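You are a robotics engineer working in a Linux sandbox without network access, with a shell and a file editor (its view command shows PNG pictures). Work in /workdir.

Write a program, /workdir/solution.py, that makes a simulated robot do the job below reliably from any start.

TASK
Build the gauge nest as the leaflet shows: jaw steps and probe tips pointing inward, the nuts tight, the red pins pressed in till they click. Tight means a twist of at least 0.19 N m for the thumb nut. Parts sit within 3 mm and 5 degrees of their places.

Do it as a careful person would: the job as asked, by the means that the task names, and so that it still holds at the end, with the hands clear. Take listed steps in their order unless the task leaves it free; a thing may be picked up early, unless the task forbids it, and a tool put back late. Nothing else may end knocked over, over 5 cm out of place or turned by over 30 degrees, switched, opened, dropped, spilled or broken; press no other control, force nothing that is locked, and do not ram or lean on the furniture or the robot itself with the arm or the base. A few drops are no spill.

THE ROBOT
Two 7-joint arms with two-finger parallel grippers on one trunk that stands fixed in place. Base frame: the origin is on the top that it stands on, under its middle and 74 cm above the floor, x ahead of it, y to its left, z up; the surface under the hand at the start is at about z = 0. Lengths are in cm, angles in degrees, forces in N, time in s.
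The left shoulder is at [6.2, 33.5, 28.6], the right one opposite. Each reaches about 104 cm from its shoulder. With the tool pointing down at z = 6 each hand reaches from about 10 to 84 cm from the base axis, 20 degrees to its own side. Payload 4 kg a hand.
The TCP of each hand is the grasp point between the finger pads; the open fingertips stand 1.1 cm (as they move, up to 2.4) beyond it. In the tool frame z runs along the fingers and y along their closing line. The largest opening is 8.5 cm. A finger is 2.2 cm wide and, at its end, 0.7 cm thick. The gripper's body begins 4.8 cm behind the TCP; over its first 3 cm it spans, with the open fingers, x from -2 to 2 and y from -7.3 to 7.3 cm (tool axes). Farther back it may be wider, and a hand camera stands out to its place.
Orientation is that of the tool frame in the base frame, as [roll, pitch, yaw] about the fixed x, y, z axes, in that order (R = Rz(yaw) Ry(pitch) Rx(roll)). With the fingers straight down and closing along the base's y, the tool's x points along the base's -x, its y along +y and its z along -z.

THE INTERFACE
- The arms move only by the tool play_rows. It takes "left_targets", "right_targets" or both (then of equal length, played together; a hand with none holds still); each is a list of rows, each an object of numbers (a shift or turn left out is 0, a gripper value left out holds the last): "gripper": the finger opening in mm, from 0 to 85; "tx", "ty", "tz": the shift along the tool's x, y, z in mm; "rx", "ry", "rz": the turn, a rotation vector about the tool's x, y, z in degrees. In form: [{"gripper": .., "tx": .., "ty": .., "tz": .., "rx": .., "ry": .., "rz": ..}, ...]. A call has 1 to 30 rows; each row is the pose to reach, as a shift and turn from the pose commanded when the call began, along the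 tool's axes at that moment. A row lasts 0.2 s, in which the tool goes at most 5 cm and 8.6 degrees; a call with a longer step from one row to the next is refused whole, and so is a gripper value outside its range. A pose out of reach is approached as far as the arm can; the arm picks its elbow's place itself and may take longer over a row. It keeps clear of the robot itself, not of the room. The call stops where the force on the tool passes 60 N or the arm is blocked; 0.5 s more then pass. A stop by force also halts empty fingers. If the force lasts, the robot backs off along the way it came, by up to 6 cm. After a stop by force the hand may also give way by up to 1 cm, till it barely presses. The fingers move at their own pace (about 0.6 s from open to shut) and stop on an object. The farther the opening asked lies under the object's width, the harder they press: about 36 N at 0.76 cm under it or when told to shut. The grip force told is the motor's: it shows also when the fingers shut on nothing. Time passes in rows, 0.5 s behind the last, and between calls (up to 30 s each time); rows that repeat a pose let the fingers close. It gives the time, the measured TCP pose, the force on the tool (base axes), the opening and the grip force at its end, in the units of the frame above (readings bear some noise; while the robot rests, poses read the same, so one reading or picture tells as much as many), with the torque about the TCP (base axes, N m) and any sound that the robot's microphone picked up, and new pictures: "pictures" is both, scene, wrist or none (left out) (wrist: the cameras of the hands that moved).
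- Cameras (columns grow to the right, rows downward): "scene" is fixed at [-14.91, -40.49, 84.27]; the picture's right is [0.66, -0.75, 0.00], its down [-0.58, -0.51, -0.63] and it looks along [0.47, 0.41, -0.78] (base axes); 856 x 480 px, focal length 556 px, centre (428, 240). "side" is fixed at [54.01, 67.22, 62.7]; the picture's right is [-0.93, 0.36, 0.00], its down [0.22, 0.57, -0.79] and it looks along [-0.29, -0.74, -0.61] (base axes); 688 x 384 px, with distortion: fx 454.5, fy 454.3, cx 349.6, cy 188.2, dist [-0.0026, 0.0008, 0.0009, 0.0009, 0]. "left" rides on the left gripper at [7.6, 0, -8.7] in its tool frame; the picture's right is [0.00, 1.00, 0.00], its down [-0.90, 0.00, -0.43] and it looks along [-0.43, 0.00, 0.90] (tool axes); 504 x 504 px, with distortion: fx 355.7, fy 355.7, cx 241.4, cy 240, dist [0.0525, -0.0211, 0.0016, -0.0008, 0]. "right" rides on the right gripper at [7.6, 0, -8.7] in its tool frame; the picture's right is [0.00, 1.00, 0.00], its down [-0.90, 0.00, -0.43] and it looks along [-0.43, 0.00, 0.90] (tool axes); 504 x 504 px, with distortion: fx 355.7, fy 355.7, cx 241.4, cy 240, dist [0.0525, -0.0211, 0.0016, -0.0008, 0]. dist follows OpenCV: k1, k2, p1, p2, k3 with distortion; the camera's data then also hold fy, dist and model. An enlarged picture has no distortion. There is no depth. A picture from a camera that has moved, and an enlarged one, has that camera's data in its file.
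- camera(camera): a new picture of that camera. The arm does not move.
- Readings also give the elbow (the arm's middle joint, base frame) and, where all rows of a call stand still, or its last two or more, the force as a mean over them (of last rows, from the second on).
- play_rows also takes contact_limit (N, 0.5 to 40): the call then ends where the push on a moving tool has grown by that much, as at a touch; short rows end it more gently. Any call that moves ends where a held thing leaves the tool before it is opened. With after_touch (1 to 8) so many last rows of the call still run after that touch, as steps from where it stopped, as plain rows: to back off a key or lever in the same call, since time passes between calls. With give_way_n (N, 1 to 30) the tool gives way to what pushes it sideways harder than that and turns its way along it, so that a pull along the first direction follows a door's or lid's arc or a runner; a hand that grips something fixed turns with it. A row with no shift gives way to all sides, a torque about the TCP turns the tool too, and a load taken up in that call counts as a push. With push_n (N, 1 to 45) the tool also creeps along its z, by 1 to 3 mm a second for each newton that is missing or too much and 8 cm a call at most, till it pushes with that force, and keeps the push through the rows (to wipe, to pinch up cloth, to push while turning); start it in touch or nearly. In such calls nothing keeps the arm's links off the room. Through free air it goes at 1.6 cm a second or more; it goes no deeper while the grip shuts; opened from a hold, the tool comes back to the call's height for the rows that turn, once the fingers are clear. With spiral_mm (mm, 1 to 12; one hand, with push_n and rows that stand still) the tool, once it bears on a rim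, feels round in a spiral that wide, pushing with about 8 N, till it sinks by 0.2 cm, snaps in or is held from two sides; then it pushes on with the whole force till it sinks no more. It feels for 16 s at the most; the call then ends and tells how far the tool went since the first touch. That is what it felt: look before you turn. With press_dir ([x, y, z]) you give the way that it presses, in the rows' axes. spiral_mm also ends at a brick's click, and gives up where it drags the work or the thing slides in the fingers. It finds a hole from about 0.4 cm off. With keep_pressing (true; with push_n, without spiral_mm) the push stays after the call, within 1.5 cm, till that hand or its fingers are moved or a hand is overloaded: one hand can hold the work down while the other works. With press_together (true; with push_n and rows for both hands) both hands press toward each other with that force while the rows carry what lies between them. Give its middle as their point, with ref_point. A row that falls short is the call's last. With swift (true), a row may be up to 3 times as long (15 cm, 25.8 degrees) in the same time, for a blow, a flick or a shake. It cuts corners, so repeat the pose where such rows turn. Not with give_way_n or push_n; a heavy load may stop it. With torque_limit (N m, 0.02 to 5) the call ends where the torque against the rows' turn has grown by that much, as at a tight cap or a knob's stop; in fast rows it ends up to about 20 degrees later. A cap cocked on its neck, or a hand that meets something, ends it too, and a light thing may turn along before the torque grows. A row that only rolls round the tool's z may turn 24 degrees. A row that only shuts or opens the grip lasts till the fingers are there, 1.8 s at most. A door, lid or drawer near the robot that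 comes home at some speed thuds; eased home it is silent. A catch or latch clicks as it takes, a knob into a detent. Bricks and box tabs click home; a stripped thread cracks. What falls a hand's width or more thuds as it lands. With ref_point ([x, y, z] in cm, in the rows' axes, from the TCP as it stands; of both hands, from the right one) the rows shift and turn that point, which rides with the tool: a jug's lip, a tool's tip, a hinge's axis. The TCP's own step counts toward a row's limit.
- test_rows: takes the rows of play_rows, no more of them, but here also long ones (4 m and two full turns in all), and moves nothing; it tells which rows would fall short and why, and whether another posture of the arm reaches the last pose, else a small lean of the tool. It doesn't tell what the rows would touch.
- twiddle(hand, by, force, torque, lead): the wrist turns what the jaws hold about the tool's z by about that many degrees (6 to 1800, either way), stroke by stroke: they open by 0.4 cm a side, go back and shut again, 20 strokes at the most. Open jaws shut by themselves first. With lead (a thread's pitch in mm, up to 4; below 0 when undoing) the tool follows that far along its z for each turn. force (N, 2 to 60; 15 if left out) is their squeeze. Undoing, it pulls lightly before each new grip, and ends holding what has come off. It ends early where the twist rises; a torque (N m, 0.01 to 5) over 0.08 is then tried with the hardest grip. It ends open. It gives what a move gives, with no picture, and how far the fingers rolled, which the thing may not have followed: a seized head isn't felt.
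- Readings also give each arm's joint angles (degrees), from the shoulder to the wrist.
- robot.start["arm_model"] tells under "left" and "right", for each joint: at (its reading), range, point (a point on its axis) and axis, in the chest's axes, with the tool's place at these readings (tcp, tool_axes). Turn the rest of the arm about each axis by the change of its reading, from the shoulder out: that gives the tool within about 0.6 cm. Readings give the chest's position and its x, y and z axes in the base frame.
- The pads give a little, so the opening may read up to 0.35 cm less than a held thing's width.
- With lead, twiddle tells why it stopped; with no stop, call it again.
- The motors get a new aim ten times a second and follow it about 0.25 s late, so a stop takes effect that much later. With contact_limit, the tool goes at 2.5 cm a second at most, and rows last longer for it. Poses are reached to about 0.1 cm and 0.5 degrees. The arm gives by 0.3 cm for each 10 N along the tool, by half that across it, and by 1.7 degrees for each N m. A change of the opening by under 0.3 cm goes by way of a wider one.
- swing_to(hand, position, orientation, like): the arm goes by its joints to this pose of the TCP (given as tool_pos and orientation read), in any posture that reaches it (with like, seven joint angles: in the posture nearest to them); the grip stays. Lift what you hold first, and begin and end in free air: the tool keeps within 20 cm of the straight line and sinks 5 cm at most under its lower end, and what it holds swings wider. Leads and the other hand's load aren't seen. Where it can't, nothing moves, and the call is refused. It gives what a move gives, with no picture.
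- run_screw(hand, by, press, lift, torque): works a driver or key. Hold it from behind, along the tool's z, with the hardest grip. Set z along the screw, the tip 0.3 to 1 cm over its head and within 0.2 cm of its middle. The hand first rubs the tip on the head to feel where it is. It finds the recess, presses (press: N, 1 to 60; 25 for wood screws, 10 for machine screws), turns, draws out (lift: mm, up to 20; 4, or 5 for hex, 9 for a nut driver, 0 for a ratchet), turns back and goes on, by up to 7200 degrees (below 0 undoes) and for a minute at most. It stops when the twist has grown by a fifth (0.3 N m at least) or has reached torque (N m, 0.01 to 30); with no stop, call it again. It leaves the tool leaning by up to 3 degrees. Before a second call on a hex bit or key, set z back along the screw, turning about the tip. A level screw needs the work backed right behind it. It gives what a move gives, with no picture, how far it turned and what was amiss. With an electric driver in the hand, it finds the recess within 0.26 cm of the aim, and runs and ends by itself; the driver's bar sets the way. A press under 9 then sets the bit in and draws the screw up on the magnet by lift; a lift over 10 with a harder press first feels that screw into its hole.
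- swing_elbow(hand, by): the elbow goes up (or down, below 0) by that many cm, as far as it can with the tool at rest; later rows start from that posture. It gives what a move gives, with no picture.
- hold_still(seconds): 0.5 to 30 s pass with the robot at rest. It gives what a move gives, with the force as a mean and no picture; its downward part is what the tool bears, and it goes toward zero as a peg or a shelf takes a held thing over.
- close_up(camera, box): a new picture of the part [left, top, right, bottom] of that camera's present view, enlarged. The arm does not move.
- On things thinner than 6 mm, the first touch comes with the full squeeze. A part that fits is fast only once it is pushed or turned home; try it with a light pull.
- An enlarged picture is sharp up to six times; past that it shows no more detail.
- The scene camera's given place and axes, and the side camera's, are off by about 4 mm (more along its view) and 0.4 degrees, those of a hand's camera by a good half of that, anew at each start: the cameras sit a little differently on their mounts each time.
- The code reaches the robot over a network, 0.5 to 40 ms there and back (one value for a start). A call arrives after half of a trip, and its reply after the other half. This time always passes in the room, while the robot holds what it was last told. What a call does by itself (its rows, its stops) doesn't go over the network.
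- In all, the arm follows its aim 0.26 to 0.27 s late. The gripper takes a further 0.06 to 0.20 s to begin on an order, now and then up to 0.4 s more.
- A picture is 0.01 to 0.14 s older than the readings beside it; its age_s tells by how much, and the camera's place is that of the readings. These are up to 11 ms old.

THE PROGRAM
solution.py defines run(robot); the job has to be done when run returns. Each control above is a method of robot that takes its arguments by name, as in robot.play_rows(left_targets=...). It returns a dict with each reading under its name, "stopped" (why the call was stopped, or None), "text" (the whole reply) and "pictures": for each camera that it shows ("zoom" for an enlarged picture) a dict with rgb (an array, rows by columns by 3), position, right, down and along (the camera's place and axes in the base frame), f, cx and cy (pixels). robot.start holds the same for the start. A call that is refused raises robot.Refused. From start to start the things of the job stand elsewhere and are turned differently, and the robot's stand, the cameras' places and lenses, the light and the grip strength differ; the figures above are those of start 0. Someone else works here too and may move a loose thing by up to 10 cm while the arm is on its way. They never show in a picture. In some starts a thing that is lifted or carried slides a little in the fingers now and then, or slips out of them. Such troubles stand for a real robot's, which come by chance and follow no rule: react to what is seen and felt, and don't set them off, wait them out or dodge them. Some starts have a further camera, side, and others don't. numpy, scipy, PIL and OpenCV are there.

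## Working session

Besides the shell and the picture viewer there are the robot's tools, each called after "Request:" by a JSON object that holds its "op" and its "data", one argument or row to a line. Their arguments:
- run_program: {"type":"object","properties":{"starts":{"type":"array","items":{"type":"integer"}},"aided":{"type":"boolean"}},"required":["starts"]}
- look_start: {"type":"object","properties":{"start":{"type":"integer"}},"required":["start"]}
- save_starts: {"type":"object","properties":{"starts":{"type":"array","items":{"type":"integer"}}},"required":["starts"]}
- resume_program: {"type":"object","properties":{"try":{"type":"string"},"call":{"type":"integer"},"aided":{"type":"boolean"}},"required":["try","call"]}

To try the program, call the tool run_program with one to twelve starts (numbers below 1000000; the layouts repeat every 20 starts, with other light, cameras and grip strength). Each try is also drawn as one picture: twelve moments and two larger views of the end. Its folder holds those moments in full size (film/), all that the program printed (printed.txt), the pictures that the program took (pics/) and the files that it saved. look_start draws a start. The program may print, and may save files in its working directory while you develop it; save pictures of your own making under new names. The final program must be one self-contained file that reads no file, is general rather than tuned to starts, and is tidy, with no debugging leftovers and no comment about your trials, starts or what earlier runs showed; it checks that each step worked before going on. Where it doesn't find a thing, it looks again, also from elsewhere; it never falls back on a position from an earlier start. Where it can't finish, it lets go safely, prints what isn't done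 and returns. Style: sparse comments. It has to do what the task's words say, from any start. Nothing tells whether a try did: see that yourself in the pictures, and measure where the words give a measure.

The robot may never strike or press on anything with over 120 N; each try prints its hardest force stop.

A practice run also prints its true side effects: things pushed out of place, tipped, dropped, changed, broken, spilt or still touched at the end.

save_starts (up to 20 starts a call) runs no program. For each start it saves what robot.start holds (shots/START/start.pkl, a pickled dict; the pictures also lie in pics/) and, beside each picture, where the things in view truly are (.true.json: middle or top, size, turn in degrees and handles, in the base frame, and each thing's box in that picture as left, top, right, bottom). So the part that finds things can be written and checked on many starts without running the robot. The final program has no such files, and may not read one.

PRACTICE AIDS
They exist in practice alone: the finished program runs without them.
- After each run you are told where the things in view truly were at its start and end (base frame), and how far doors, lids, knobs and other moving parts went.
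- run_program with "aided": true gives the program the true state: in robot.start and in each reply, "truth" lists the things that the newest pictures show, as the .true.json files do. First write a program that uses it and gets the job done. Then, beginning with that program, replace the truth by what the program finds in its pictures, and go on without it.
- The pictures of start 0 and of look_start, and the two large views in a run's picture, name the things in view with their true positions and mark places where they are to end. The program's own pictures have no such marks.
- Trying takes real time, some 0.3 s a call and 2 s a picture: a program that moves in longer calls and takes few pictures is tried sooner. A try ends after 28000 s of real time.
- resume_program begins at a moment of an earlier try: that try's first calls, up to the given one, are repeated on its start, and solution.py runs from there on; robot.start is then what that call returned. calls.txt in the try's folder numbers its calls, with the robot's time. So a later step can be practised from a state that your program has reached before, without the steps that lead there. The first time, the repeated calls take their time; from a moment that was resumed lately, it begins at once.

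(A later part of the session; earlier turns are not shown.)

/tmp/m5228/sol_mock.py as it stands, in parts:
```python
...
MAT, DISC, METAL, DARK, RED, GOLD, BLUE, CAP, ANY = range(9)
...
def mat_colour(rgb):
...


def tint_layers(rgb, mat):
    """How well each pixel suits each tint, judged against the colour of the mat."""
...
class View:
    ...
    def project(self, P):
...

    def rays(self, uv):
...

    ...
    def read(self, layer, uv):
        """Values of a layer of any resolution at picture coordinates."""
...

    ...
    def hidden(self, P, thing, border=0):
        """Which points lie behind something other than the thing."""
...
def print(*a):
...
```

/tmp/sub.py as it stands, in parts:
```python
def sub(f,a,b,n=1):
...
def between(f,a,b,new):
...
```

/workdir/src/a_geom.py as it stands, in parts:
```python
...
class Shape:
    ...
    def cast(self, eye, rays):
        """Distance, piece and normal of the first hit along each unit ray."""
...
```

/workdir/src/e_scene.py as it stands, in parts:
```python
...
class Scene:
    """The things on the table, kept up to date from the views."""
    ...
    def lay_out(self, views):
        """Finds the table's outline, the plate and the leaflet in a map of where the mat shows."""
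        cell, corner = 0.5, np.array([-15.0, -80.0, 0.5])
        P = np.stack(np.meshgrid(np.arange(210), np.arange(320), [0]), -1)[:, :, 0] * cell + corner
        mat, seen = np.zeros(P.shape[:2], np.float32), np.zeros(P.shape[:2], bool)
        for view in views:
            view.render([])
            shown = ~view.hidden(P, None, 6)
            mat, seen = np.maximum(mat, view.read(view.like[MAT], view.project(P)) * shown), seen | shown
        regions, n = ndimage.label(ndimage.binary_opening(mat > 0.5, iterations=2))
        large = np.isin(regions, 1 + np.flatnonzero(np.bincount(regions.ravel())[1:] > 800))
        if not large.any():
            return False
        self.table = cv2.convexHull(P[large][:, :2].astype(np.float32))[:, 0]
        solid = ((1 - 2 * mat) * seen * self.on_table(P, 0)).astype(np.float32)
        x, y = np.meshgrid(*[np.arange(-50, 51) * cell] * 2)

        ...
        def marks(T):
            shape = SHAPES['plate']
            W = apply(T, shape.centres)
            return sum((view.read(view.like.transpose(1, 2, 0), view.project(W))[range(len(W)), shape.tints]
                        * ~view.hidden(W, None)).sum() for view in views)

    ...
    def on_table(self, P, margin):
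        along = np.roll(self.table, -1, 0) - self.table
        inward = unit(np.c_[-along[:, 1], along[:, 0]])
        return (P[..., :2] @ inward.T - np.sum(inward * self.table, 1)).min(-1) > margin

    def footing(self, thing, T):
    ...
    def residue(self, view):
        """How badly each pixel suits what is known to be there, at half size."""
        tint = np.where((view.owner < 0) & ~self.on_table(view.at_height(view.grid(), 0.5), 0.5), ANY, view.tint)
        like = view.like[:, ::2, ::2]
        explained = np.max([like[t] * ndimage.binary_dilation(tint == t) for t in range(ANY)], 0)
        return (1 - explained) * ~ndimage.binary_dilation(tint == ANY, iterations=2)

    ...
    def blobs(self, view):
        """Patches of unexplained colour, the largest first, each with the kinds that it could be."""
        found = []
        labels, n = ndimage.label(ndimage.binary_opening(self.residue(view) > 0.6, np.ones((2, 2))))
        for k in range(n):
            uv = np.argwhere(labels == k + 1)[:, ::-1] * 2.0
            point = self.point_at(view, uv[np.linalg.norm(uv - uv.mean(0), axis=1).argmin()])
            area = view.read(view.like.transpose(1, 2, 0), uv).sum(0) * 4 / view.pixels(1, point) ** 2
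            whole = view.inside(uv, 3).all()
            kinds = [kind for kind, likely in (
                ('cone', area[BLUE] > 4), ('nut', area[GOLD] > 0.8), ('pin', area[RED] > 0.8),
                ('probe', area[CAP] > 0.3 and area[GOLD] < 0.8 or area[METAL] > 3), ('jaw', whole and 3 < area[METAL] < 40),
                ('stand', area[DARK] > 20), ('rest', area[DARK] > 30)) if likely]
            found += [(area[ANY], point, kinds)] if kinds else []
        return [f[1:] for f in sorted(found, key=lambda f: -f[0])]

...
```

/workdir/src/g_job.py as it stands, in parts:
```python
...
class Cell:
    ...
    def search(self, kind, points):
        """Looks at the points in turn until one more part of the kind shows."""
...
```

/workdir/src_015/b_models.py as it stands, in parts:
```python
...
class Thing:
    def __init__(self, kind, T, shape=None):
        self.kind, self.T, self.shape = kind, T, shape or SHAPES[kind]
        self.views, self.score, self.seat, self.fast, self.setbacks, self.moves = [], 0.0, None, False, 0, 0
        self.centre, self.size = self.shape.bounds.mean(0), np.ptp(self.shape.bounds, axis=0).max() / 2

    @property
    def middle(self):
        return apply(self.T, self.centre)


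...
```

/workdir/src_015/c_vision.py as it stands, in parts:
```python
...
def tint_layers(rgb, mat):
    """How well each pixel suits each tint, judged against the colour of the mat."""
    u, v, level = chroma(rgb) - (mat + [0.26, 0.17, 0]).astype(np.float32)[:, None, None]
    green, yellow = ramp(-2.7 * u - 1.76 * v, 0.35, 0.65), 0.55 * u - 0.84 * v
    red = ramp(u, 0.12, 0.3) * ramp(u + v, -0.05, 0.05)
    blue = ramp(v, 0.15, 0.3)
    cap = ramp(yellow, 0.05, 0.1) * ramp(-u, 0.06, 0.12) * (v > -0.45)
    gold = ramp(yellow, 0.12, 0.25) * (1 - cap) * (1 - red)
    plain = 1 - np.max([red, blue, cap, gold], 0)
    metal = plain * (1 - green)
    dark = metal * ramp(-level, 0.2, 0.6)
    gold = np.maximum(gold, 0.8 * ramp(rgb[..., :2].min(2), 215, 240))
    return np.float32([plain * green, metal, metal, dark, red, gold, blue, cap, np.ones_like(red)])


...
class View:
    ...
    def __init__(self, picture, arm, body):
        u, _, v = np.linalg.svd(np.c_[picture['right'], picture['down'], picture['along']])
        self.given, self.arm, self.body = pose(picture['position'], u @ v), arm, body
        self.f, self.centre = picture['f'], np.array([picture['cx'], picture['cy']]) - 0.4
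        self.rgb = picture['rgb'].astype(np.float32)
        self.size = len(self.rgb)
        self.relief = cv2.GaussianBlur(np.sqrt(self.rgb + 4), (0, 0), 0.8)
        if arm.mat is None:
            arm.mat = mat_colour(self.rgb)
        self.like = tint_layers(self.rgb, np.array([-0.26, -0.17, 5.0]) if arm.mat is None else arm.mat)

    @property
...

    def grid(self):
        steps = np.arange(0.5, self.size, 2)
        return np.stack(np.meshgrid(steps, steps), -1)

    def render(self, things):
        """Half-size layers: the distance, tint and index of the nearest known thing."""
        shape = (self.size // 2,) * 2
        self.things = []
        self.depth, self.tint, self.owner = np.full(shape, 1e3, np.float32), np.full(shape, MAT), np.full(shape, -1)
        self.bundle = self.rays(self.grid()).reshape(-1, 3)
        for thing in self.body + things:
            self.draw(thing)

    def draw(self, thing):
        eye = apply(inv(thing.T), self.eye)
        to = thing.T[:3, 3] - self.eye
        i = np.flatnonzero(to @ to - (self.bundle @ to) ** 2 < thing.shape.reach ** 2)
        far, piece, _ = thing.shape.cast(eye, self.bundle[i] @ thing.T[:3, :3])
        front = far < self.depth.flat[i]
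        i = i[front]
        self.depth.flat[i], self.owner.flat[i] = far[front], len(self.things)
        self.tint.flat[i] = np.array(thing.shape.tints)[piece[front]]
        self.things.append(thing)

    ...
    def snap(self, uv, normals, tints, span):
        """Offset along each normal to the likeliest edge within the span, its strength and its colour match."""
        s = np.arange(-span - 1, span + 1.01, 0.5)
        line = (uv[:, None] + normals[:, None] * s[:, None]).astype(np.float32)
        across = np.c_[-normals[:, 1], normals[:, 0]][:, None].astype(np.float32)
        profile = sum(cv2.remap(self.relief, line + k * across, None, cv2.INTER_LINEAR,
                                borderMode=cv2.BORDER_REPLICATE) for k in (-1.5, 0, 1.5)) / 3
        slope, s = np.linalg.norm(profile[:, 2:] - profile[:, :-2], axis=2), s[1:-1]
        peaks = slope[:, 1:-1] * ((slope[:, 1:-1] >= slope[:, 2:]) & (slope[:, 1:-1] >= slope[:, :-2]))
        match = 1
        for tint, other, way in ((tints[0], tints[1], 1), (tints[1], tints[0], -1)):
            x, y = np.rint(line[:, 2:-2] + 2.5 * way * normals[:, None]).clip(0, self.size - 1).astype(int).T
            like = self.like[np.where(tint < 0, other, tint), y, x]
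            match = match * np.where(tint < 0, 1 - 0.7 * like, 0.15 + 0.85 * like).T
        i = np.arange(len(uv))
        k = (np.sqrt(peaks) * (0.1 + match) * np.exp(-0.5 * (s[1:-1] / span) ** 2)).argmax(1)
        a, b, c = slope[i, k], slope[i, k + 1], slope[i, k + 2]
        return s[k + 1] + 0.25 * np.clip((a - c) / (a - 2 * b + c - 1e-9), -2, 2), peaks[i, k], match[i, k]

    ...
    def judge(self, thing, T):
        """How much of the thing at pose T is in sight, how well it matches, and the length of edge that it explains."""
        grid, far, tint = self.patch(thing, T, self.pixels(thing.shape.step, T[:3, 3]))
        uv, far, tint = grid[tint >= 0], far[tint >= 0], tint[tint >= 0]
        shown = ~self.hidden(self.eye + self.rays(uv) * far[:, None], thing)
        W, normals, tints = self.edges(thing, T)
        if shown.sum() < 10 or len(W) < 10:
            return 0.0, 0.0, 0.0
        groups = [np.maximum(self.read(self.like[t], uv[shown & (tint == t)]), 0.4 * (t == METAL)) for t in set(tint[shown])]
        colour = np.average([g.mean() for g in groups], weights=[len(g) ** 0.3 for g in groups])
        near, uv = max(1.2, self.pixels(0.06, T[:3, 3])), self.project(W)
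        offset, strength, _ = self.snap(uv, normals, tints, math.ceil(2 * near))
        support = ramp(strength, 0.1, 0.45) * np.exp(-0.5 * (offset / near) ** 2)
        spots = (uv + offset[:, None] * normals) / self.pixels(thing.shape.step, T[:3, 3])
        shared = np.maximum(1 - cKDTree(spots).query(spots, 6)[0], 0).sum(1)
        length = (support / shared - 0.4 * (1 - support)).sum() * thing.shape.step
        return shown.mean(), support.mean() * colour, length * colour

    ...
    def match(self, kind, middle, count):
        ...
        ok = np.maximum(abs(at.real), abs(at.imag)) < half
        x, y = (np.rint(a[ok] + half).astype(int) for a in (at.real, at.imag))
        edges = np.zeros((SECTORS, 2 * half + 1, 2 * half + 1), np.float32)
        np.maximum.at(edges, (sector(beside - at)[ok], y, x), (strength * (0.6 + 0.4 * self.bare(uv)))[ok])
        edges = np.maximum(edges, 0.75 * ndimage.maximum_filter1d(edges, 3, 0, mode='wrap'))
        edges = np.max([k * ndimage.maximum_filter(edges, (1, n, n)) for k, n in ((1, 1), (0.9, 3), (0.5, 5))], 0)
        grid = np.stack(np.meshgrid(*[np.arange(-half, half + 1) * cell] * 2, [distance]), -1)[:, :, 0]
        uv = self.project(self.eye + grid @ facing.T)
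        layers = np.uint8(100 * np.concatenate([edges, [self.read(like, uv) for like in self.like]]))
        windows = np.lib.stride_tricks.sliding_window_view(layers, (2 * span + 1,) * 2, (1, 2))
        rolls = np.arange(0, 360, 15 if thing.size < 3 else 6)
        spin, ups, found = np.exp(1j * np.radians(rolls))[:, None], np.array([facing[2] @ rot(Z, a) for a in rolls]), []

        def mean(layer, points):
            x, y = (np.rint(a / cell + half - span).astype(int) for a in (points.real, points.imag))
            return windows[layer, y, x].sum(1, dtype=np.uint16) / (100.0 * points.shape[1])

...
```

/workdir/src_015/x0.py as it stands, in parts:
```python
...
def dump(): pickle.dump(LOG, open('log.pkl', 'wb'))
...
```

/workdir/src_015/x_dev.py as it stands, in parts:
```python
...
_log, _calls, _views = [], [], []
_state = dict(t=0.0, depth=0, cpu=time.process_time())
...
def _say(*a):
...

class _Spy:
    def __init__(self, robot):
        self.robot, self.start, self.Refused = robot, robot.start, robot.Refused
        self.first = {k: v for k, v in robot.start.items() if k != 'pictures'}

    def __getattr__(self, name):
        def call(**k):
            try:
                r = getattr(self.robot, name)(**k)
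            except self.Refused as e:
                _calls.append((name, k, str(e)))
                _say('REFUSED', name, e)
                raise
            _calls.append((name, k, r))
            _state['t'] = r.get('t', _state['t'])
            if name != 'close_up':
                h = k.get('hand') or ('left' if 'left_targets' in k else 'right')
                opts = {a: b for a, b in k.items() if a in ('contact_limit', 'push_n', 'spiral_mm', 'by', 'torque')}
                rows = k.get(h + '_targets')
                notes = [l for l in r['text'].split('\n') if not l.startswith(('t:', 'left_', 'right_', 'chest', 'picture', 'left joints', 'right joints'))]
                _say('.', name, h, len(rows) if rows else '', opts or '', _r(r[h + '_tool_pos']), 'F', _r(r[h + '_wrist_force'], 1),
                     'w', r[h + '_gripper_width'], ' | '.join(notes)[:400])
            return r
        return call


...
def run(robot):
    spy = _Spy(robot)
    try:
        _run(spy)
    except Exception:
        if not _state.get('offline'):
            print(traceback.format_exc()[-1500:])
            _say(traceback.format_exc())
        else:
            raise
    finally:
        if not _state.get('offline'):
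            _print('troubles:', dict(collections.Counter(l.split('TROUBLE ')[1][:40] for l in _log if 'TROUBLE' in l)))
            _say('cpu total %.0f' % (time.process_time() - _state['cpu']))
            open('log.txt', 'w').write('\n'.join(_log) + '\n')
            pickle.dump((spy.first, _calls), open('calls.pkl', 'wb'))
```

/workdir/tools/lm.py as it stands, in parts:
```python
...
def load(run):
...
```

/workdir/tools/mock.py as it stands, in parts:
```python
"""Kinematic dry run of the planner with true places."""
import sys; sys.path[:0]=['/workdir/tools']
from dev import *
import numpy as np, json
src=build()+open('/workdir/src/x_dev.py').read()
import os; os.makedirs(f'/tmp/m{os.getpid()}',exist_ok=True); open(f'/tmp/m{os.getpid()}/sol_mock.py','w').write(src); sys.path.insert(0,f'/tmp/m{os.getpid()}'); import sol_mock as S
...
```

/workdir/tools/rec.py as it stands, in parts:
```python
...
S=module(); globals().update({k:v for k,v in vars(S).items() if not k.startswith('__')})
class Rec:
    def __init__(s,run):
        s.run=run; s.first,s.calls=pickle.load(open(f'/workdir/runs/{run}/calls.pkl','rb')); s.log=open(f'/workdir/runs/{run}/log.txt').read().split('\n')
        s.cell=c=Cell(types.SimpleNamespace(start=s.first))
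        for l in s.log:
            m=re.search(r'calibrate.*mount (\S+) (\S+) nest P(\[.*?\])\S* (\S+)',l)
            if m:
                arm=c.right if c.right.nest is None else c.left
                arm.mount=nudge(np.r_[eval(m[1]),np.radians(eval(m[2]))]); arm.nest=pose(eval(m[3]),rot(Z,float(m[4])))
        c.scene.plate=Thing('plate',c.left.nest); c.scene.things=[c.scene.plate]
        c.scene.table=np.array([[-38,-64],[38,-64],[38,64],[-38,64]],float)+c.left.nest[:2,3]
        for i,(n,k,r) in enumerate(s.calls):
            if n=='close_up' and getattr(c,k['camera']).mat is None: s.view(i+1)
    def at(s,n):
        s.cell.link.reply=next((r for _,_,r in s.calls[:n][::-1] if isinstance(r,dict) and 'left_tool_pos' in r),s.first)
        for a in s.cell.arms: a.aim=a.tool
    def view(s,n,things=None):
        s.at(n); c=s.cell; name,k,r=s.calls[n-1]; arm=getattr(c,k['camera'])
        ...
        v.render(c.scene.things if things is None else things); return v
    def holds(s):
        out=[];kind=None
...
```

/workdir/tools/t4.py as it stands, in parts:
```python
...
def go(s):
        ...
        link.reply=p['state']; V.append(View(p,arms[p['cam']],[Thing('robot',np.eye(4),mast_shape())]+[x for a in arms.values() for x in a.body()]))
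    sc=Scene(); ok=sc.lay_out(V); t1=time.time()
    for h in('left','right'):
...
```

```bash
cd /workdir && export OMP_NUM_THREADS=1 OPENBLAS_NUM_THREADS=1 && cat > /tmp/e.py <<'E'
import sys; sys.path[:0]=['/workdir/tools']
from sub import *
sub('c','"""How well each pixel suits each tint, judged against the colour of the mat."""','"""How well each pixel suits each tint, from 0 to 255, judged against the colour of the mat."""')
sub('c',"    return np.float32([plain * green, metal, metal, dark, red, gold, blue, cap, np.ones_like(red)])",
"    return np.uint8(255 * np.stack([plain * green, metal, metal, dark, red, gold, blue, cap, np.ones_like(red)], -1))")
between('c',"        self.rgb = picture['rgb']","    @property\n    def camera",'''        rgb = picture['rgb'].astype(np.float32)
        self.size, self.relief = len(rgb), cv2.GaussianBlur(np.sqrt(rgb + 4), (0, 0), 0.8)
        if arm.mat is None:
            arm.mat = mat_colour(rgb)
        self.like = tint_layers(rgb, np.array([-0.26, -0.17, 5.0]) if arm.mat is None else arm.mat)

''')
sub('c',"    def grid(self):","""    def likeness(self, uv):
        return self.read(self.like, uv) / 255

    def grid(self):""")
sub('c',"""        self.depth, self.tint, self.owner = np.full(shape, 1e3, np.float32), np.full(shape, MAT), np.full(shape, -1)
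        self.bundle = self.rays(self.grid()).reshape(-1, 3)
""","""        self.depth = np.full(shape, 1e3, np.float32)
        self.tint, self.owner = np.full(shape, MAT, np.int8), np.full(shape, -1, np.int8)
        self.bundle = self.rays(self.grid()).reshape(-1, 3).astype(np.float32)
""")
sub('c',"""        i = np.flatnonzero(to @ to - (self.bundle @ to) ** 2 < thing.shape.reach ** 2)
        far, piece, _ = thing.shape.cast(eye, self.bundle[i] @ thing.T[:3, :3])
        front = far < self.depth.flat[i]
        i = i[front]
        self.depth.flat[i], self.owner.flat[i] = far[front], len(self.things)
        self.tint.flat[i] = np.array(thing.shape.tints)[piece[front]]
""","""        near = np.flatnonzero(to @ to - (self.bundle @ to) ** 2 < thing.shape.reach ** 2)
        for i in np.array_split(near, 1 + len(near) // 8000):
            far, piece, _ = thing.shape.cast(eye, self.bundle[i] @ thing.T[:3, :3])
            front = far < self.depth.flat[i]
            self.depth.flat[i[front]], self.owner.flat[i[front]] = far[front], len(self.things)
            self.tint.flat[i[front]] = np.array(thing.shape.tints)[piece[front]]
""")
sub('c',"like = self.like[np.where(tint < 0, other, tint), y, x]","like = self.like[y, x, np.where(tint < 0, other, tint)] / 255")
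sub('c',"""        groups = [np.maximum(self.read(self.like[t], uv[shown & (tint == t)]), 0.4 * (t == METAL)) for t in set(tint[shown])]
""","""        like, tint = self.likeness(uv[shown]), tint[shown]
        groups = [np.maximum(like[tint == t, t], 0.4 * (t == METAL)) for t in set(tint)]
""")
sub('c',"[self.read(like, uv) for like in self.like]","self.likeness(uv).transpose(2, 0, 1)")
sub('e',"view.read(view.like[MAT], view.project(P)) * shown","view.likeness(view.project(P))[..., MAT] * shown")
sub('e',"""sum((view.read(view.like.transpose(1, 2, 0), view.project(W))[range(len(W)), shape.tints]
                        * ~view.hidden(W, None)).sum() for view in views)""","""sum(view.likeness(view.project(W))[range(len(W)), shape.tints] @ ~view.hidden(W, None) for view in views)""")
sub('e',"""        like = view.like[:, ::2, ::2]
        explained = np.max([like[t] * ndimage.binary_dilation(tint == t) for t in range(ANY)], 0)
""","""        explained = np.max([view.like[::2, ::2, t] * ndimage.binary_dilation(tint == t) for t in range(ANY)], 0) / 255
""")
sub('e',"view.read(view.like.transpose(1, 2, 0), uv).sum(0)","view.likeness(uv).sum(0)")
sub('e',"""        return (P[..., :2] @ inward.T - np.sum(inward * self.table, 1)).min(-1) > margin
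""","""        return np.all([P[..., :2] @ n > corner @ n + margin for corner, n in zip(self.table, inward)], 0)
""")
X='/workdir/src/x_dev.py'
sub(X,"            _calls.append((name, k, r))\n","            _keep((name, k, r))\n")
sub(X,"                _calls.append((name, k, str(e)))\n","                _keep((name, k, str(e)))\n")
sub(X,"class _Spy:","""def _keep(c):
    _calls.append(None)
    if not _state.get('offline'):
        with open('calls.pkl', 'ab') as f:
            pickle.dump(c, f)


class _Spy:""")
sub(X,"    spy = _Spy(robot)\n","    spy = _Spy(robot)\n    pickle.dump(spy.first, open('calls.pkl', 'wb'))\n")
sub(X,"            pickle.dump((spy.first, _calls), open('calls.pkl', 'wb'))\n","")
sub(X,"_say('cpu total %.0f' % (time.process_time() - _state['cpu']))","import resource\n            _say('cpu total %.0f mem %d' % (time.process_time() - _state['cpu'], resource.getrusage(0).ru_maxrss // 1024))")
sub('/workdir/tools/mock.py',"PL={}","PL={}; S._state['offline']=1")
sub('/workdir/tools/rec.py',"s.first,s.calls=pickle.load(open(f'/workdir/runs/{run}/calls.pkl','rb'));","s.first,s.calls=read_calls(run);")
sub('/workdir/tools/rec.py',"class Rec:","""def read_calls(run):
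    f=open(f'/workdir/runs/{run}/calls.pkl','rb'); first=pickle.load(f); calls=[]
    if isinstance(first,tuple): return first
    while f.peek(1): calls.append(pickle.load(f))
    return first,calls
class Rec:""")
sub('/workdir/tools/rec.py',"v.n=n;","v.n=n; v.rgb=r['pictures']['zoom']['rgb'];")
sub('/workdir/tools/t4.py',"    sc=Scene();","    for v,p in zip(V,L): v.rgb=p['rgb']\n    sc=Scene();")
E
python /tmp/e.py; python /tmp/mem.py & python tools/ctx.py 015_start28 'did not get' 8 6 1; python tools/ctx.py 015_start24 'could not be taken' 12 3 1; wait
```

```text
 145.3 #43 . pr right 3 {cl: 14} [35.34,-1.24,5.75] F [0.0,0.6,0.4] w 1.18 
 146.2 #44 . pr right 2 [35.28,-1.4,11.25] F [0.4,-1.1,0.6] w 0.02 
 146.2 #44 !! TROUBLE the probe slipped out
 146.2 #44 PRINT Trying again: the probe slipped out
 146.2 #44 search probe [[35.28,-1.4,11.25] [35.28,-1.4,11.25] [32.95,8.03,2.13]]
 146.2 #44 visit [35.28,-1.4,0.0] 26
 146.2 #44 go right P[37.93,-3.85,14.76]y-133t0
 147.2 #45 . swing_to right [36.24,-2.03,12.35] F [0.7,-0.1,-0.3] w 0.02 stopped (right hand): the held thing left the tool; the commanded pose is now the measured one
 147.2 #45 !! TROUBLE the right arm did not get through
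 147.2 #45 visit [35.28,-1.4,0.0] 26
 147.2 #45 go right P[37.93,-3.85,14.76]y-133t0
 148.3 #46 . swing_to right [37.95,-3.86,14.75] F [-0.6,-0.1,-0.3] w 0.02 
 149.7 #47 . pr right 1 [37.95,-3.85,14.73] F [0.2,-0.4,-0.4] w 8.5 
 149.7 #47 <- visit right
 149.7 #48 look right V48 f363
--
 284.2 #112 look left V112 f363
 284.2 #112 <- add jaw[32.87,42.96,2.07]a3h-135e21s0.83 True
 284.2 #113 look left V113 f1622
 284.2 #113 <- height_in_seat jaw[27.58,18.05,2.09]h-0e0s0.31 None
 284.2 #113 <- examine jaw[27.84,15.7,2.29]h-175e-9s0.77 True
 284.2 #113 <- grasp jaw[27.84,15.7,2.29]h-175e-9s0.77 G(left P[27.12,14.57,4.52]y99t24 w1.98 o2.5)
 284.2 #113 pick jaw[27.84,15.7,2.29]h-175e-9s0.77 G(left P[27.12,14.57,4.52]y99t24 w1.98 o2.5)
 301.4 #114 . pr left 1 [27.88,11.37,15.73] F [-0.7,1.1,0.1] w 2.46 
 302.8 #115 . pr left 4 [27.16,14.54,6.82] F [0.8,0.4,0.6] w 2.47 
 302.8 #116 look left V116 f1072
 304.8 #117 . pr left 5 {cl: 6} [27.27,14.46,5.68] F [0.1,-0.3,-1.6] w 2.43 stopped in row 5 (left hand): touch
 306.0 #118 . pr left 3 [27.26,14.51,12.69] F [0.5,-0.8,0.2] w 2.46 
 306.0 #118 !! TROUBLE the jaw could not be taken
 306.0 #118 PRINT Trying again: the jaw could not be taken
 306.0 #118 <- grasp jaw[27.66,15.64,2.38]h-171e-2s0.77 G(left P[27.51,14.49,4.61]y-80t27 w1.98 o2.9) cpu11.0
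 306.0 #118 move jaw[27.66,15.64,2.38]h-171e-2s0.77 [jaw0 jaw1 jaw2] G(left P[27.51,14.49,4.61]y-80t27 w1.98 o2.9)
--
bare 10
libs 78
module 89
rec 169
015_start21 14 t79 min 0.53 []
after 292 peak 292 [100, 193]
{'relief': (2976, 'float32'), 'like': (2232, 'uint8'), 'rgb': (744, 'uint8'), 'depth': (248, 'float32'), 'tint': (62, 'int8'), 'owner': (62, 'int8'), 'bundle': (744, 'float32')}
```

```bash
cd /workdir && grep -vE ' \. |look |go (left|right)|height_in' runs/015_start33/log.txt | sed 's/  */ /g' | cut -c1-170 | sed -n '14,110p'
```

```text
 89.6 #33 <- add probe[30.19,15.0,1.98]h175e-3s0.62 True cpu0.0
 89.6 #33 <- add jaw[13.1,-7.79,0.9]h-170e-0s0.80 True cpu0.0
 89.6 #33 <- add pin[19.19,-5.55,1.5]s0.81 True cpu0.0
 89.6 #33 <- add stand[40.4,-6.44,1.25]h-90e-0s0.64 True cpu0.0
 89.6 #33 <- add cone[25.26,-16.47,2.64]s0.79 True cpu0.0
 89.6 #33 <- add jaw[51.38,-14.44,0.9]h68e-0s0.77 True cpu0.0
 89.6 #33 <- add nut[16.52,-21.15,0.86]s0.86 True cpu0.0
 89.6 #33 <- add nut[34.7,-13.17,0.86]s0.79 True cpu0.0
 89.6 #33 <- add pin[27.32,-24.23,1.5]s0.79 True cpu0.0
 89.6 #33 <- survey None plate[33.0,18.02,2.15]h-0e0s0.00; leaflet[62.04,18.03,13.25]h-93e-0s0.00; rest[38.04,41.54,1.25]h90e0s0.84; jaw[47.16,11.15,0.9]h-29e0s0.72; prob
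 89.6 #33 <- grasp probe[30.26,14.98,1.98]h175e-3s0.71 G(right P[32.81,14.75,4.19]y-95t0 w1.2 o2.1) cpu7.4
 89.6 #33 move probe[30.26,14.98,1.98]h175e-3s0.71 [] G(right P[32.81,14.75,4.19]y-95t0 w1.2 o2.1)
 133.0 #37 <- examine probe[30.23,15.0,1.98]h175e-3s0.81 True cpu1.3
 133.0 #37 <- grasp probe[30.23,15.0,1.98]h175e-3s0.81 G(right P[32.78,14.78,4.19]y-95t0 w1.2 o2.1) cpu3.4
 133.0 #37 pick probe[30.23,15.0,1.98]h175e-3s0.81 G(right P[32.78,14.78,4.19]y-95t0 w1.2 o2.1)
 146.9 #44 <- pick True cpu0.5
 146.9 #44 deliver right []
 150.3 #46 <- measure_hold right True hold [-2.542,-0.027,2.185] z[-0.998,-0.001,0.067] x[0.065,-0.25,0.966] s0.67 cpu1.0
 150.3 #46 set_down right P[40.52,-23.01,2.94]y-90t1
 155.6 #48 <- set_down True cpu0.0
 155.6 #48 release right P[37.96,-23.0,0.78]y-89t87 None
 159.4 #52 <- grasp cone[25.26,-16.46,2.62]s0.82 G(right P[25.55,-16.31,6.16]y-66t12 w2.6 o4.1) cpu0.5
 159.4 #52 move cone[25.26,-16.46,2.62]s0.82 [cone0] G(right P[25.55,-16.31,6.16]y-66t12 w2.6 o4.1)
 163.4 #56 <- examine cone[25.23,-16.48,2.59]s0.86 True cpu1.1
 163.4 #56 <- grasp cone[25.23,-16.48,2.59]s0.86 G(right P[25.47,-16.26,6.13]y-49t12 w2.6 o4.1) cpu0.2
 163.4 #56 pick cone[25.23,-16.48,2.59]s0.86 G(right P[25.47,-16.26,6.13]y-49t12 w2.6 o4.1)
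 174.3 #63 <- pick True cpu0.4
 174.3 #63 deliver right [cone0]
 177.8 #65 <- measure_hold right True hold [0.941,-0.028,6.028] z[-0.197,0.005,-0.98] x[-0.867,-0.468,0.172] s0.87 cpu0.3
 177.8 #65 insert right P[33.2,18.04,7.29]y-92t11 cone0 False
 183.6 #68 <- insert True cpu0.0
 183.6 #68 release right P[32.94,18.05,1.2]y-120t180 cone0
 187.2 #71 confirm right cone[32.94,18.05,3.8]s0.87
 187.2 #72 verify
 187.2 #72 visit [33.0,18.02,2.15] 24
 190.2 #74 <- visit right cpu0.0
 190.2 #75 <- grasp jaw[13.08,-7.8,0.9]h-170e0s0.71 G(left P[13.55,-7.71,3.41]y-80t0 w1.98 o3.5) cpu1.8
 190.2 #75 move jaw[13.08,-7.8,0.9]h-170e0s0.71 [jaw0 jaw1 jaw2] G(left P[13.55,-7.71,3.41]y-80t0 w1.98 o3.5)
 205.1 #79 <- examine jaw[13.09,-7.78,0.9]h-171e-0s0.87 True cpu1.4
 205.1 #79 <- grasp jaw[13.09,-7.78,0.9]h-171e-0s0.87 G(left P[13.56,-7.71,3.41]y-81t0 w1.98 o3.5) cpu0.5
 205.1 #79 pick jaw[13.09,-7.78,0.9]h-171e-0s0.87 G(left P[13.56,-7.71,3.41]y-81t0 w1.98 o3.5)
 215.9 #86 <- pick True cpu0.3
 215.9 #86 deliver left [jaw0 jaw1 jaw2]
 222.6 #88 <- measure_hold left True hold [-0.52,-0.05,3.366] z[-0.01,-0.001,-1.0] x[-1.0,0.0,0.01] s0.91 cpu0.4
 222.6 #88 insert left P[35.91,12.86,4.56]y-150t1 jaw2 False
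 230.1 #91 <- insert True cpu0.0
 230.1 #91 release left P[35.68,13.36,1.2]y-150t180 jaw2
 233.1 #94 confirm left jaw[35.69,13.35,2.1]h120e0s0.91
 233.1 #95 <- grasp jaw[47.16,11.15,0.9]h-29e0s0.72 G(left P[46.74,11.38,3.41]y-119t0 w1.98 o3.5) cpu0.8
 233.1 #95 move jaw[47.16,11.15,0.9]h-29e0s0.72 [jaw0 jaw1] G(left P[46.74,11.38,3.41]y-119t0 w1.98 o3.5)
 237.3 #99 <- examine jaw[47.22,11.16,0.9]h-30e0s0.89 True cpu1.5
 237.3 #99 <- grasp jaw[47.22,11.16,0.9]h-30e0s0.89 G(left P[46.81,11.39,3.16]y-120t0 w1.98 o3.5) cpu0.2
 237.3 #99 pick jaw[47.22,11.16,0.9]h-30e0s0.89 G(left P[46.81,11.39,3.16]y-120t0 w1.98 o3.5)
 247.8 #106 <- pick True cpu0.4
 247.8 #106 deliver left [jaw0 jaw1]
 253.6 #108 <- measure_hold left True hold [0.643,-0.001,3.156] z[-0.004,-0.001,-1.0] x[1.0,0.002,-0.004] s0.79 cpu0.3
 253.6 #108 insert left P[36.01,23.23,4.36]y150t0 jaw0 False
 257.3 #111 <- insert False cpu0.0
 258.2 #113 <- measure_hold left True hold [0.643,-0.009,3.153] z[-0.004,-0.001,-1.0] x[1.0,0.002,-0.004] s0.81 cpu0.4
 258.2 #113 insert left P[36.0,23.23,4.36]y150t0 jaw0 True
 271.9 #117 <- insert True cpu0.9
 271.9 #117 release left P[35.69,22.68,1.2]y-30t180 jaw0
 275.5 #120 confirm left jaw[35.7,22.7,2.1]h-120e-0s0.81
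 275.5 #121 <- grasp jaw[51.38,-14.44,0.9]h68e-0s0.77 G(right P[51.21,-14.89,3.16]y-22t0 w1.98 o3.5) cpu0.4
 275.5 #121 move jaw[51.38,-14.44,0.9]h68e-0s0.77 [jaw1] G(right P[51.21,-14.89,3.16]y-22t0 w1.98 o3.5)
 282.8 #125 <- examine jaw[51.34,-14.36,0.9]h66e-0s0.87 True cpu1.6
 282.8 #125 <- grasp jaw[51.34,-14.36,0.9]h66e-0s0.87 G(right P[51.15,-14.8,3.16]y-24t0 w1.98 o3.5) cpu0.2
 282.8 #125 pick jaw[51.34,-14.36,0.9]h66e-0s0.87 G(right P[51.15,-14.8,3.16]y-24t0 w1.98 o3.5)
 293.4 #132 <- pick True cpu0.3
 293.4 #132 deliver right [jaw1]
 301.6 #135 <- measure_hold right True hold [0.379,-0.036,3.2] z[-0.013,0.001,-1.0] x[1.0,-0.002,-0.013] s0.85 cpu0.3
 301.6 #135 insert right P[27.22,18.01,4.4]y-90t1 jaw1 False
 308.9 #138 <- insert True cpu0.0
 308.9 #138 release right P[27.56,18.04,1.2]y90t180 jaw1
 312.4 #141 confirm right jaw[27.54,18.04,2.1]h0e0s0.85
 312.4 #142 verify
 312.4 #142 visit [33.0,18.02,2.15] 24
 316.1 #144 <- visit right cpu0.0
 316.1 #145 <- grasp nut[16.53,-21.15,0.86]s0.85 G(left P[16.53,-21.15,3.04]y-161t0 w2.42 o3.9) cpu2.6
 316.1 #145 move nut[16.53,-21.15,0.86]s0.85 [nut0 nut1 nut2] G(left P[16.53,-21.15,3.04]y-161t0 w2.42 o3.9)
 331.4 #150 <- examine nut[16.56,-21.22,0.86]s0.86 True cpu0.8
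 331.4 #150 <- grasp nut[16.56,-21.22,0.86]s0.86 G(left P[16.56,-21.22,3.04]y-166t0 w2.42 o3.9) cpu1.5
 331.4 #150 pick nut[16.56,-21.22,0.86]s0.86 G(left P[16.56,-21.22,3.04]y-166t0 w2.42 o3.9)
 342.0 #157 <- pick True cpu0.4
 342.0 #157 deliver left [nut0 nut1 nut2]
 344.8 #159 <- measure_hold left True hold [0.137,-0.017,3.027] z[-0.039,0.0,-0.999] x[-0.971,0.237,0.037] s0.91 cpu0.4
 344.8 #159 insert left P[36.17,12.48,6.03]y-149t2 nut2 False
 348.9 #162 <- insert True cpu0.0
 348.9 #162 release left P[36.2,12.47,3.0]y-135t180 nut2
 352.1 #165 confirm left nut[36.2,12.47,3.86]s0.91
 352.1 #166 tighten nut[36.2,12.47,3.86]s0.89
 532.5 #172 <- tighten left cpu1.5
 534.8 #174 confirm left nut[36.2,12.47,3.86]s0.89
 534.8 #175 <- grasp nut[35.42,-0.74,0.86]s0.86 G(left P[35.42,-0.74,3.04]y107t0 w2.42 o3.9) cpu2.7
 534.8 #175 move nut[35.42,-0.74,0.86]s0.86 [nut0 nut1] G(left P[35.42,-0.74,3.04]y107t0 w2.42 o3.9)
 542.9 #179 <- examine nut[35.38,-0.75,0.86]s0.83 True cpu0.9
 542.9 #179 <- grasp nut[35.38,-0.75,0.86]s0.83 G(left P[35.38,-0.75,3.04]y115t0 w2.42 o3.9) cpu1.1
```

```bash
cd /workdir && grep -vE ' \. |look |go (left|right)|height_in|PRINT|visit' runs/015_start33/log.txt | sed 's/  */ /g' | cut -c1-150 | awk '/no way/{f=1} {a[NR]=$0} f&&!s{s=NR} END{for(i=s-8;i<s+62;i++)print a[i]}'; python tools/ctx.py 015_start33 'insert False' 5 8 1; grep -c 'insert False' runs/015_*/log.txt
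```

```text
1288.3 #303 <- insert True cpu0.0
1288.3 #303 release left P[41.53,18.02,3.48]y-90t90 probe0
1291.6 #306 confirm left probe[41.57,18.02,3.48]h180e-0s0.76
1291.6 #307 <- grasp probe[51.65,10.23,0.78]h85e-3s0.68 None cpu1.3
1291.6 #307 free probe[51.65,10.23,0.78]h85e-3s0.68 [probe2]
1296.7 #311 <- examine probe[51.64,10.26,0.78]h86e-3s0.79 True cpu0.9
1296.7 #311 <- grasp probe[51.64,10.26,0.78]h86e-3s0.79 None cpu1.4
1296.7 #311 <- shove probe[51.64,10.26,0.78]h86e-3s0.79 None cpu4.2
1296.7 #311 !! TROUBLE no way to take the probe
1296.7 #311 <- grasp probe[51.64,10.26,0.78]h86e-3s0.79 None cpu1.3
1296.7 #311 free probe[51.64,10.26,0.78]h86e-3s0.79 [probe2]
1308.1 #314 <- examine probe[51.65,10.29,0.87]h86e-4s0.79 True cpu0.9
1308.1 #314 <- grasp probe[51.65,10.29,0.87]h86e-4s0.79 G(right P[50.35,7.77,2.99]y-2t30 w1.2 o1.7) cpu1.9
1308.1 #314 <- grasp probe[51.65,10.29,0.87]h86e-4s0.79 G(right P[50.35,7.77,2.99]y-2t30 w1.2 o1.7) cpu2.0
1308.1 #314 move probe[51.65,10.29,0.87]h86e-4s0.79 [probe2] G(right P[50.35,7.77,2.99]y-2t30 w1.2 o1.7)
1327.2 #319 <- examine probe[51.6,10.27,0.68]h86e-3s0.74 True cpu1.0
1327.2 #319 <- grasp probe[51.6,10.27,0.68]h86e-3s0.74 None cpu0.5
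1327.2 #319 free probe[51.6,10.27,0.68]h86e-3s0.74 [probe2]
1336.1 #323 <- examine probe[51.54,10.28,0.78]h86e-3s0.64 True cpu1.0
1336.1 #323 <- shove probe[51.54,10.28,0.78]h86e-3s0.64 None cpu4.1
1336.1 #323 !! TROUBLE no way to take the probe
1336.1 #323 <- grasp probe[51.54,10.28,0.78]h86e-3s0.64 None cpu1.3
1336.1 #323 free probe[51.54,10.28,0.78]h86e-3s0.64 [probe2]
1345.9 #326 <- examine probe[51.53,10.28,0.78]h86e-3s0.78 True cpu1.0
1345.9 #326 <- shove probe[51.53,10.28,0.78]h86e-3s0.78 None cpu4.0
1345.9 #326 !! TROUBLE no way to take the probe
1345.9 #326 <- grasp probe[51.53,10.28,0.78]h86e-3s0.78 None cpu1.1
1345.9 #326 free probe[51.53,10.28,0.78]h86e-3s0.78 [probe2]
1355.5 #329 <- examine probe[51.5,10.26,0.85]h87e-3s0.76 True cpu1.1
1355.5 #329 <- shove probe[51.5,10.26,0.85]h87e-3s0.76 None cpu4.3
1355.5 #329 !! TROUBLE no way to take the probe
1355.5 #329 <- grasp probe[51.5,10.26,0.85]h87e-3s0.76 G(right P[50.21,7.74,2.94]y-2t30 w1.2 o1.7) cpu2.0
1355.5 #329 move probe[51.5,10.26,0.85]h87e-3s0.76 [probe2] G(right P[50.21,7.74,2.94]y-2t30 w1.2 o1.7)
1372.3 #332 <- examine probe[51.54,10.28,0.78]h86e-3s0.75 True cpu1.0
1372.3 #332 <- grasp probe[51.54,10.28,0.78]h86e-3s0.75 None cpu0.8
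1372.3 #332 free probe[51.54,10.28,0.78]h86e-3s0.75 [probe2]
1381.1 #335 <- examine probe[51.54,10.28,0.82]h86e-3s0.78 True cpu1.1
1381.1 #335 <- shove probe[51.54,10.28,0.82]h86e-3s0.78 None cpu4.1
1381.1 #335 !! TROUBLE no way to take the probe
1381.1 #335 <- grasp probe[51.54,10.28,0.82]h86e-3s0.78 G(right P[50.19,6.96,2.98]y-2t30 w1.2 o1.7) cpu1.8
1381.1 #335 move probe[51.54,10.28,0.82]h86e-3s0.78 [probe2] G(right P[50.19,6.96,2.98]y-2t30 w1.2 o1.7)
1394.8 #338 <- examine probe[51.53,10.27,0.77]h86e-3s0.76 True cpu1.1
1394.8 #338 <- grasp probe[51.53,10.27,0.77]h86e-3s0.76 None cpu0.7
1394.8 #338 <- grasp probe[51.53,10.27,0.77]h86e-3s0.76 None cpu1.1
1394.8 #338 free probe[51.53,10.27,0.77]h86e-3s0.76 [probe2]
1404.2 #341 <- examine probe[51.52,10.27,0.78]h86e-3s0.81 True cpu1.0
1404.2 #341 <- shove probe[51.52,10.27,0.78]h86e-3s0.81 None cpu3.9
1404.2 #341 !! TROUBLE no way to take the probe
1404.2 #341 <- grasp probe[51.52,10.27,0.78]h86e-3s0.81 None cpu1.3
1404.2 #341 free probe[51.52,10.27,0.78]h86e-3s0.81 [probe2]
1414.6 #344 <- examine probe[51.52,10.26,0.92]h86e-4s0.72 True cpu1.1
1414.6 #344 <- shove probe[51.52,10.26,0.92]h86e-4s0.72 None cpu3.7
1414.6 #344 !! TROUBLE no way to take the probe
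1421.2 #345 free probe[51.52,10.26,0.92]h86e-4s0.72 [probe2]
1425.0 #348 <- examine probe[51.55,10.26,0.78]h86e-3s0.79 True cpu1.0
1425.0 #348 <- shove probe[51.55,10.26,0.78]h86e-3s0.79 None cpu4.3
1425.0 #348 !! TROUBLE no way to take the probe
1425.0 #348 <- grasp probe[51.55,10.26,0.78]h86e-3s0.79 None cpu1.3
1425.0 #348 free probe[51.55,10.26,0.78]h86e-3s0.79 [probe2]
1434.6 #351 <- examine probe[51.53,10.25,0.82]h86e-3s0.76 True cpu1.1
1434.6 #351 <- shove probe[51.53,10.25,0.82]h86e-3s0.76 None cpu4.0
1434.6 #351 !! TROUBLE no way to take the probe
1434.6 #351 <- grasp probe[51.53,10.25,0.82]h86e-3s0.76 G(right P[50.18,6.93,2.97]y-2t30 w1.2 o1.7) cpu1.6
1434.6 #351 move probe[51.53,10.25,0.82]h86e-3s0.76 [probe2] G(right P[50.18,6.93,2.97]y-2t30 w1.2 o1.7)
1448.2 #354 <- examine probe[51.54,10.29,0.83]h86e-4s0.78 True cpu1.0
1448.2 #354 <- grasp probe[51.54,10.29,0.83]h86e-4s0.78 G(right P[50.24,7.77,2.95]y-2t30 w1.2 o1.7) cpu1.0
1448.2 #354 pick probe[51.54,10.29,0.83]h86e-4s0.78 G(right P[50.24,7.77,2.95]y-2t30 w1.2 o1.7)
1459.3 #361 <- pick True cpu0.4
1459.3 #361 deliver right [probe2]
1464.3 #364 <- measure_hold right True hold [2.596,-0.041,2.361] z[0.998,-0.001,0.069] x[-0.068,-0.205,0.976] s0.62 cpu1.2
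 253.6 #108 <- measure_hold left True hold [0.643,-0.001,3.156] z[-0.004,-0.001,-1.0] x[1.0,0.002,-0.004] s0.79
 253.6 #108 insert left P[36.01,23.23,4.36]y150t0 jaw0 False
 254.7 #109 . pr left 1 [35.98,23.24,7.72] F [0.2,-0.2,-0.8] w 1.99 
 256.3 #110 . pr left 6 {cl: 4} [35.98,23.21,7.39] F [0.5,-0.1,-1.5] w 1.99 stopped in row 5 (left hand): touch
 257.3 #111 . pr left 2 [35.95,23.27,8.51] F [0.1,0.1,-1.4] w 1.99 
 257.3 #111 <- insert False
 257.3 #111 go left P[36.01,23.23,8.66]y150t0
 258.2 #112 . swing_to left [36.0,23.28,8.64] F [0.5,1.5,-0.8] w 1.99 
 258.2 #113 look left V113 f842
 258.2 #113 <- measure_hold left True hold [0.643,-0.009,3.153] z[-0.004,-0.001,-1.0] x[1.0,0.002,-0.004] s0.81
 258.2 #113 insert left P[36.0,23.23,4.36]y150t0 jaw0 True
 259.4 #114 . pr left 1 [35.93,23.25,7.7] F [-0.4,0.0,-1.6] w 1.99 
 260.1 #115 . pr left 1 [36.05,23.25,7.7] F [-0.5,0.4,-1.0] w 1.99 
 261.9 #116 . pr left 6 {cl: 4} [35.98,23.15,7.44] F [-0.5,0.3,-1.0] w 1.99 stopped in row 6 (left hand): touch
--
runs/015_start21/log.txt:3
runs/015_start23/log.txt:1
runs/015_start24/log.txt:2
runs/015_start26/log.txt:1
runs/015_start28/log.txt:1
runs/015_start29/log.txt:0
runs/015_start32/log.txt:4
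runs/015_start33/log.txt:3
```

```bash
cd /workdir && cat > tools/ins.py <<'E'
import re,sys,glob
for d in sorted(glob.glob(f'/workdir/runs/{sys.argv[1]}_*/log.txt')):
    L=open(d).read().split('\n'); out=[]
    for i,l in enumerate(L):
        m=re.search(r'#(\d+) +insert (\w+) P(\[.*?\])y(\S+)t(\d+) (\w+) (\w+)',l)
        if m:
            h=re.search(r'hold (\[\S+\]) z(\S+) .* s(\S+)',L[i-1]); j=next(k for k in range(i,len(L)) if '<- insert' in L[k] or 'TROUBLE' in L[k]); ok='True' in L[j]
            P=eval(m[3]); st=[re.search(r'(\[\S+\]) F',x) for x in L[i+1:j]]; st=[eval(s[1]) for s in st if s]
            f=next((k for k,x in enumerate(L[i+1:j]) if 'contact_limit' in x),0)
            if not ok or m[7]=='True' or 'all' in sys.argv:
                e=st[f-1]; last=st[f] if not ok else st[-1]
                print(d.split('/')[-2][9:],'#'+m[1],m[2][0],m[6],'y'+m[4],'t'+m[5],'feel' if m[7]=='True' else '','OK' if ok else 'MISS',h[1],h[3],'pre',[round(e[k]-P[k],2) for k in (0,1)],'end',[round(last[k]-P[k],2) for k in (0,1,2)])
E
python tools/ins.py 015; echo; python tools/ins.py 013; grep -h 'calibrate.*mount' runs/015_*/log.txt | sed 's/.*mount//' | cut -c1-100
```

```text
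21 #248 l nut1 y111 t2  MISS [0.037,0.006,3.06] 0.90 pre [-0.04, -0.04] end [0.02, -0.04, 1.13]
21 #255 l nut1 y111 t2 feel OK [0.024,-0.003,3.057] 0.91 pre [0.02, -0.01] end [-0.01, 0.0, 0.6]
21 #308 r probe0 y-90 t3  MISS [1.095,-0.061,2.032] 0.75 pre [-0.02, 0.02] end [0.0, 0.04, 0.83]
21 #315 r probe1 y30 t3 feel OK [1.14,0.041,2.022] 0.75 pre [0.01, 0.03] end [-0.15, 0.12, -0.06]
21 #360 l pin0 y125 t0  MISS [0.086,0.033,4.212] 0.83 pre [0.01, -0.03] end [0.04, -0.02, 1.28]
21 #366 l pin0 y125 t0 feel OK [0.081,0.022,4.213] 0.82 pre [0.0, 0.05] end [0.0, 0.06, 0.65]
23 #349 r pin2 y-130 t12  MISS [0.547,0.062,4.5] 0.69 pre [0.0, 0.05] end [-0.03, -0.02, 1.17]
23 #355 r pin2 y-130 t11 feel OK [0.595,0.038,4.481] 0.72 pre [0.01, -0.03] end [0.02, -0.01, 0.64]
24 #132 l jaw0 y-30 t1  MISS [0.344,-0.038,3.347] 0.68 pre [0.0, 0.03] end [0.1, 0.03, 2.78]
24 #139 l jaw0 y-30 t1 feel OK [0.352,-0.045,3.344] 0.71 pre [0.04, 0.01] end [-0.02, 0.12, 0.07]
24 #258 l nut0 y176 t2  MISS [-0.034,0.04,3.09] 0.94 pre [0.07, -0.01] end [0.01, 0.0, 1.07]
24 #265 l nut0 y176 t2 feel OK [0.029,-0.004,3.078] 0.92 pre [0.03, 0.0] end [0.0, -0.06, 0.58]
26 #409 r pin2 y-137 t13  MISS [0.478,0.091,4.402] 0.70 pre [0.04, 0.02] end [0.1, 0.09, 1.35]
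26 #415 r pin2 y-137 t14 feel OK [0.53,0.114,4.384] 0.71 pre [0.03, 0.01] end [-0.05, -0.09, 0.61]
28 #122 r jaw2 y-150 t15  MISS [-0.083,-0.067,3.457] 0.87 pre [-0.02, 0.04] end [0.07, -0.02, 3.06]
28 #129 r jaw2 y-150 t15 feel OK [-0.09,-0.099,3.463] 0.94 pre [0.05, 0.05] end [0.09, -0.12, 0.16]
32 #232 l nut1 y-111 t14  MISS [0.191,0.012,3.311] 0.91 pre [-0.05, -0.04] end [0.01, -0.04, 1.15]
32 #239 l nut1 y-111 t14 feel OK [0.206,0.045,3.316] 0.92 pre [-0.04, -0.05] end [0.03, 0.02, 0.57]
32 #273 r probe0 y90 t4  MISS [-0.881,0.009,1.987] 0.72 pre [0.06, 0.0] end [0.11, -0.06, 0.81]
32 #281 r probe0 y90 t4 feel OK [-0.859,0.008,1.984] 0.71 pre [-0.03, -0.03] end [-0.07, 0.01, 0.04]
32 #301 r probe1 y30 t15  MISS [0.929,-0.062,1.811] 0.72 pre [-0.03, 0.03] end [0.02, -0.08, 0.84]
32 #307 r probe1 y30 t15 feel OK [0.929,-0.083,1.812] 0.65 pre [-0.06, -0.01] end [-0.07, 0.08, 0.11]
32 #389 r pin2 y-128 t12  MISS [0.657,0.046,4.288] 0.72 pre [0.0, 0.03] end [0.1, 0.02, 1.42]
32 #395 r pin2 y-127 t12 feel OK [0.668,0.022,4.293] 0.72 pre [0.04, -0.04] end [0.05, -0.07, 0.69]
33 #108 l jaw0 y150 t0  MISS [0.643,-0.001,3.156] 0.79 pre [-0.03, 0.01] end [-0.03, -0.02, 3.03]
33 #113 l jaw0 y150 t0 feel OK [0.643,-0.009,3.153] 0.81 pre [0.05, 0.02] end [-0.05, -0.19, 0.06]
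33 #188 l nut0 y141 t2  MISS [0.052,0.013,2.898] 0.84 pre [0.02, -0.01] end [-0.04, -0.06, 1.29]
33 #193 l nut0 y156 t3 feel OK [0.069,-0.01,2.915] 0.92 pre [0.07, 0.01] end [0.02, 0.01, 0.16]
33 #268 r probe1 y30 t3  MISS [1.14,-0.043,2.075] 0.75 pre [-0.01, -0.04] end [-0.03, -0.04, 0.81]
33 #274 r probe1 y30 t3 feel OK [1.144,-0.076,2.077] 0.77 pre [0.0, 0.07] end [-0.04, 0.09, 0.04]

 [-0.29,-0.28,0.11] [0.2,0.04,0.0] nest P[32.99,8.09,0.0]y90t180 0.11 cpu3.8
 [0.09,0.04,0.17] [-0.13,0.03,0.19] nest P[32.99,8.0,0.01]y90t180 -0.01 cpu5.5
 [-0.17,-0.16,-0.35] [-0.43,0.16,0.23] nest P[33.04,7.92,0.0]y90t180 -0.05 cpu3.4
 [-0.12,-0.19,-0.21] [-0.05,0.04,0.02] nest P[33.05,7.97,0.0]y90t180 0.02 cpu4.2
 [-0.06,-0.03,-0.36] [-0.24,0.1,-0.14] nest P[32.92,18.09,-0.01]y90t180 0.03 cpu5.1
 [0.06,-0.02,-0.1] [-0.33,-0.32,-0.05] nest P[32.98,18.04,-0.01]y90t180 -0.10 cpu7.2
 [0.0,-0.01,-0.02] [-0.21,0.07,-0.12] nest P[33.02,7.95,0.01]y90t180 0.04 cpu4.0
 [0.03,0.0,0.01] [-0.16,0.07,0.35] nest P[33.03,8.01,0.01]y90t180 -0.05 cpu3.8
 [-0.28,-0.15,0.01] [-0.21,0.15,0.16] nest P[33.01,8.07,-0.02]y90t180 -0.04 cpu3.4
 [-0.14,0.02,-0.04] [0.01,0.02,0.17] nest P[32.95,8.03,-0.02]y90t180 0.00 cpu4.3
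 [-0.25,0.23,-0.48] [0.03,0.08,-0.01] nest P[33.06,-1.94,0.0]y90t180 0.03 cpu5.4
 [0.08,0.08,0.53] [-0.3,0.11,-0.04] nest P[33.0,-1.95,0.0]y90t180 0.09 cpu7.6
 [0.07,-0.31,-0.23] [-0.24,0.07,-0.04] nest P[27.95,13.01,-0.01]y90t180 -0.03 cpu4.0
 [0.15,-0.08,-0.07] [-0.13,0.01,-0.19] nest P[27.96,12.95,-0.01]y90t180 -0.02 cpu8.6
 [-0.01,-0.09,-0.17] [-0.09,-0.05,-0.19] nest P[32.94,18.05,0.0]y90t180 0.06 cpu3.9
 [-0.1,-0.09,-0.24] [0.06,0.07,0.06] nest P[33.0,18.03,0.0]y90t180 -0.05 cpu8.2
```

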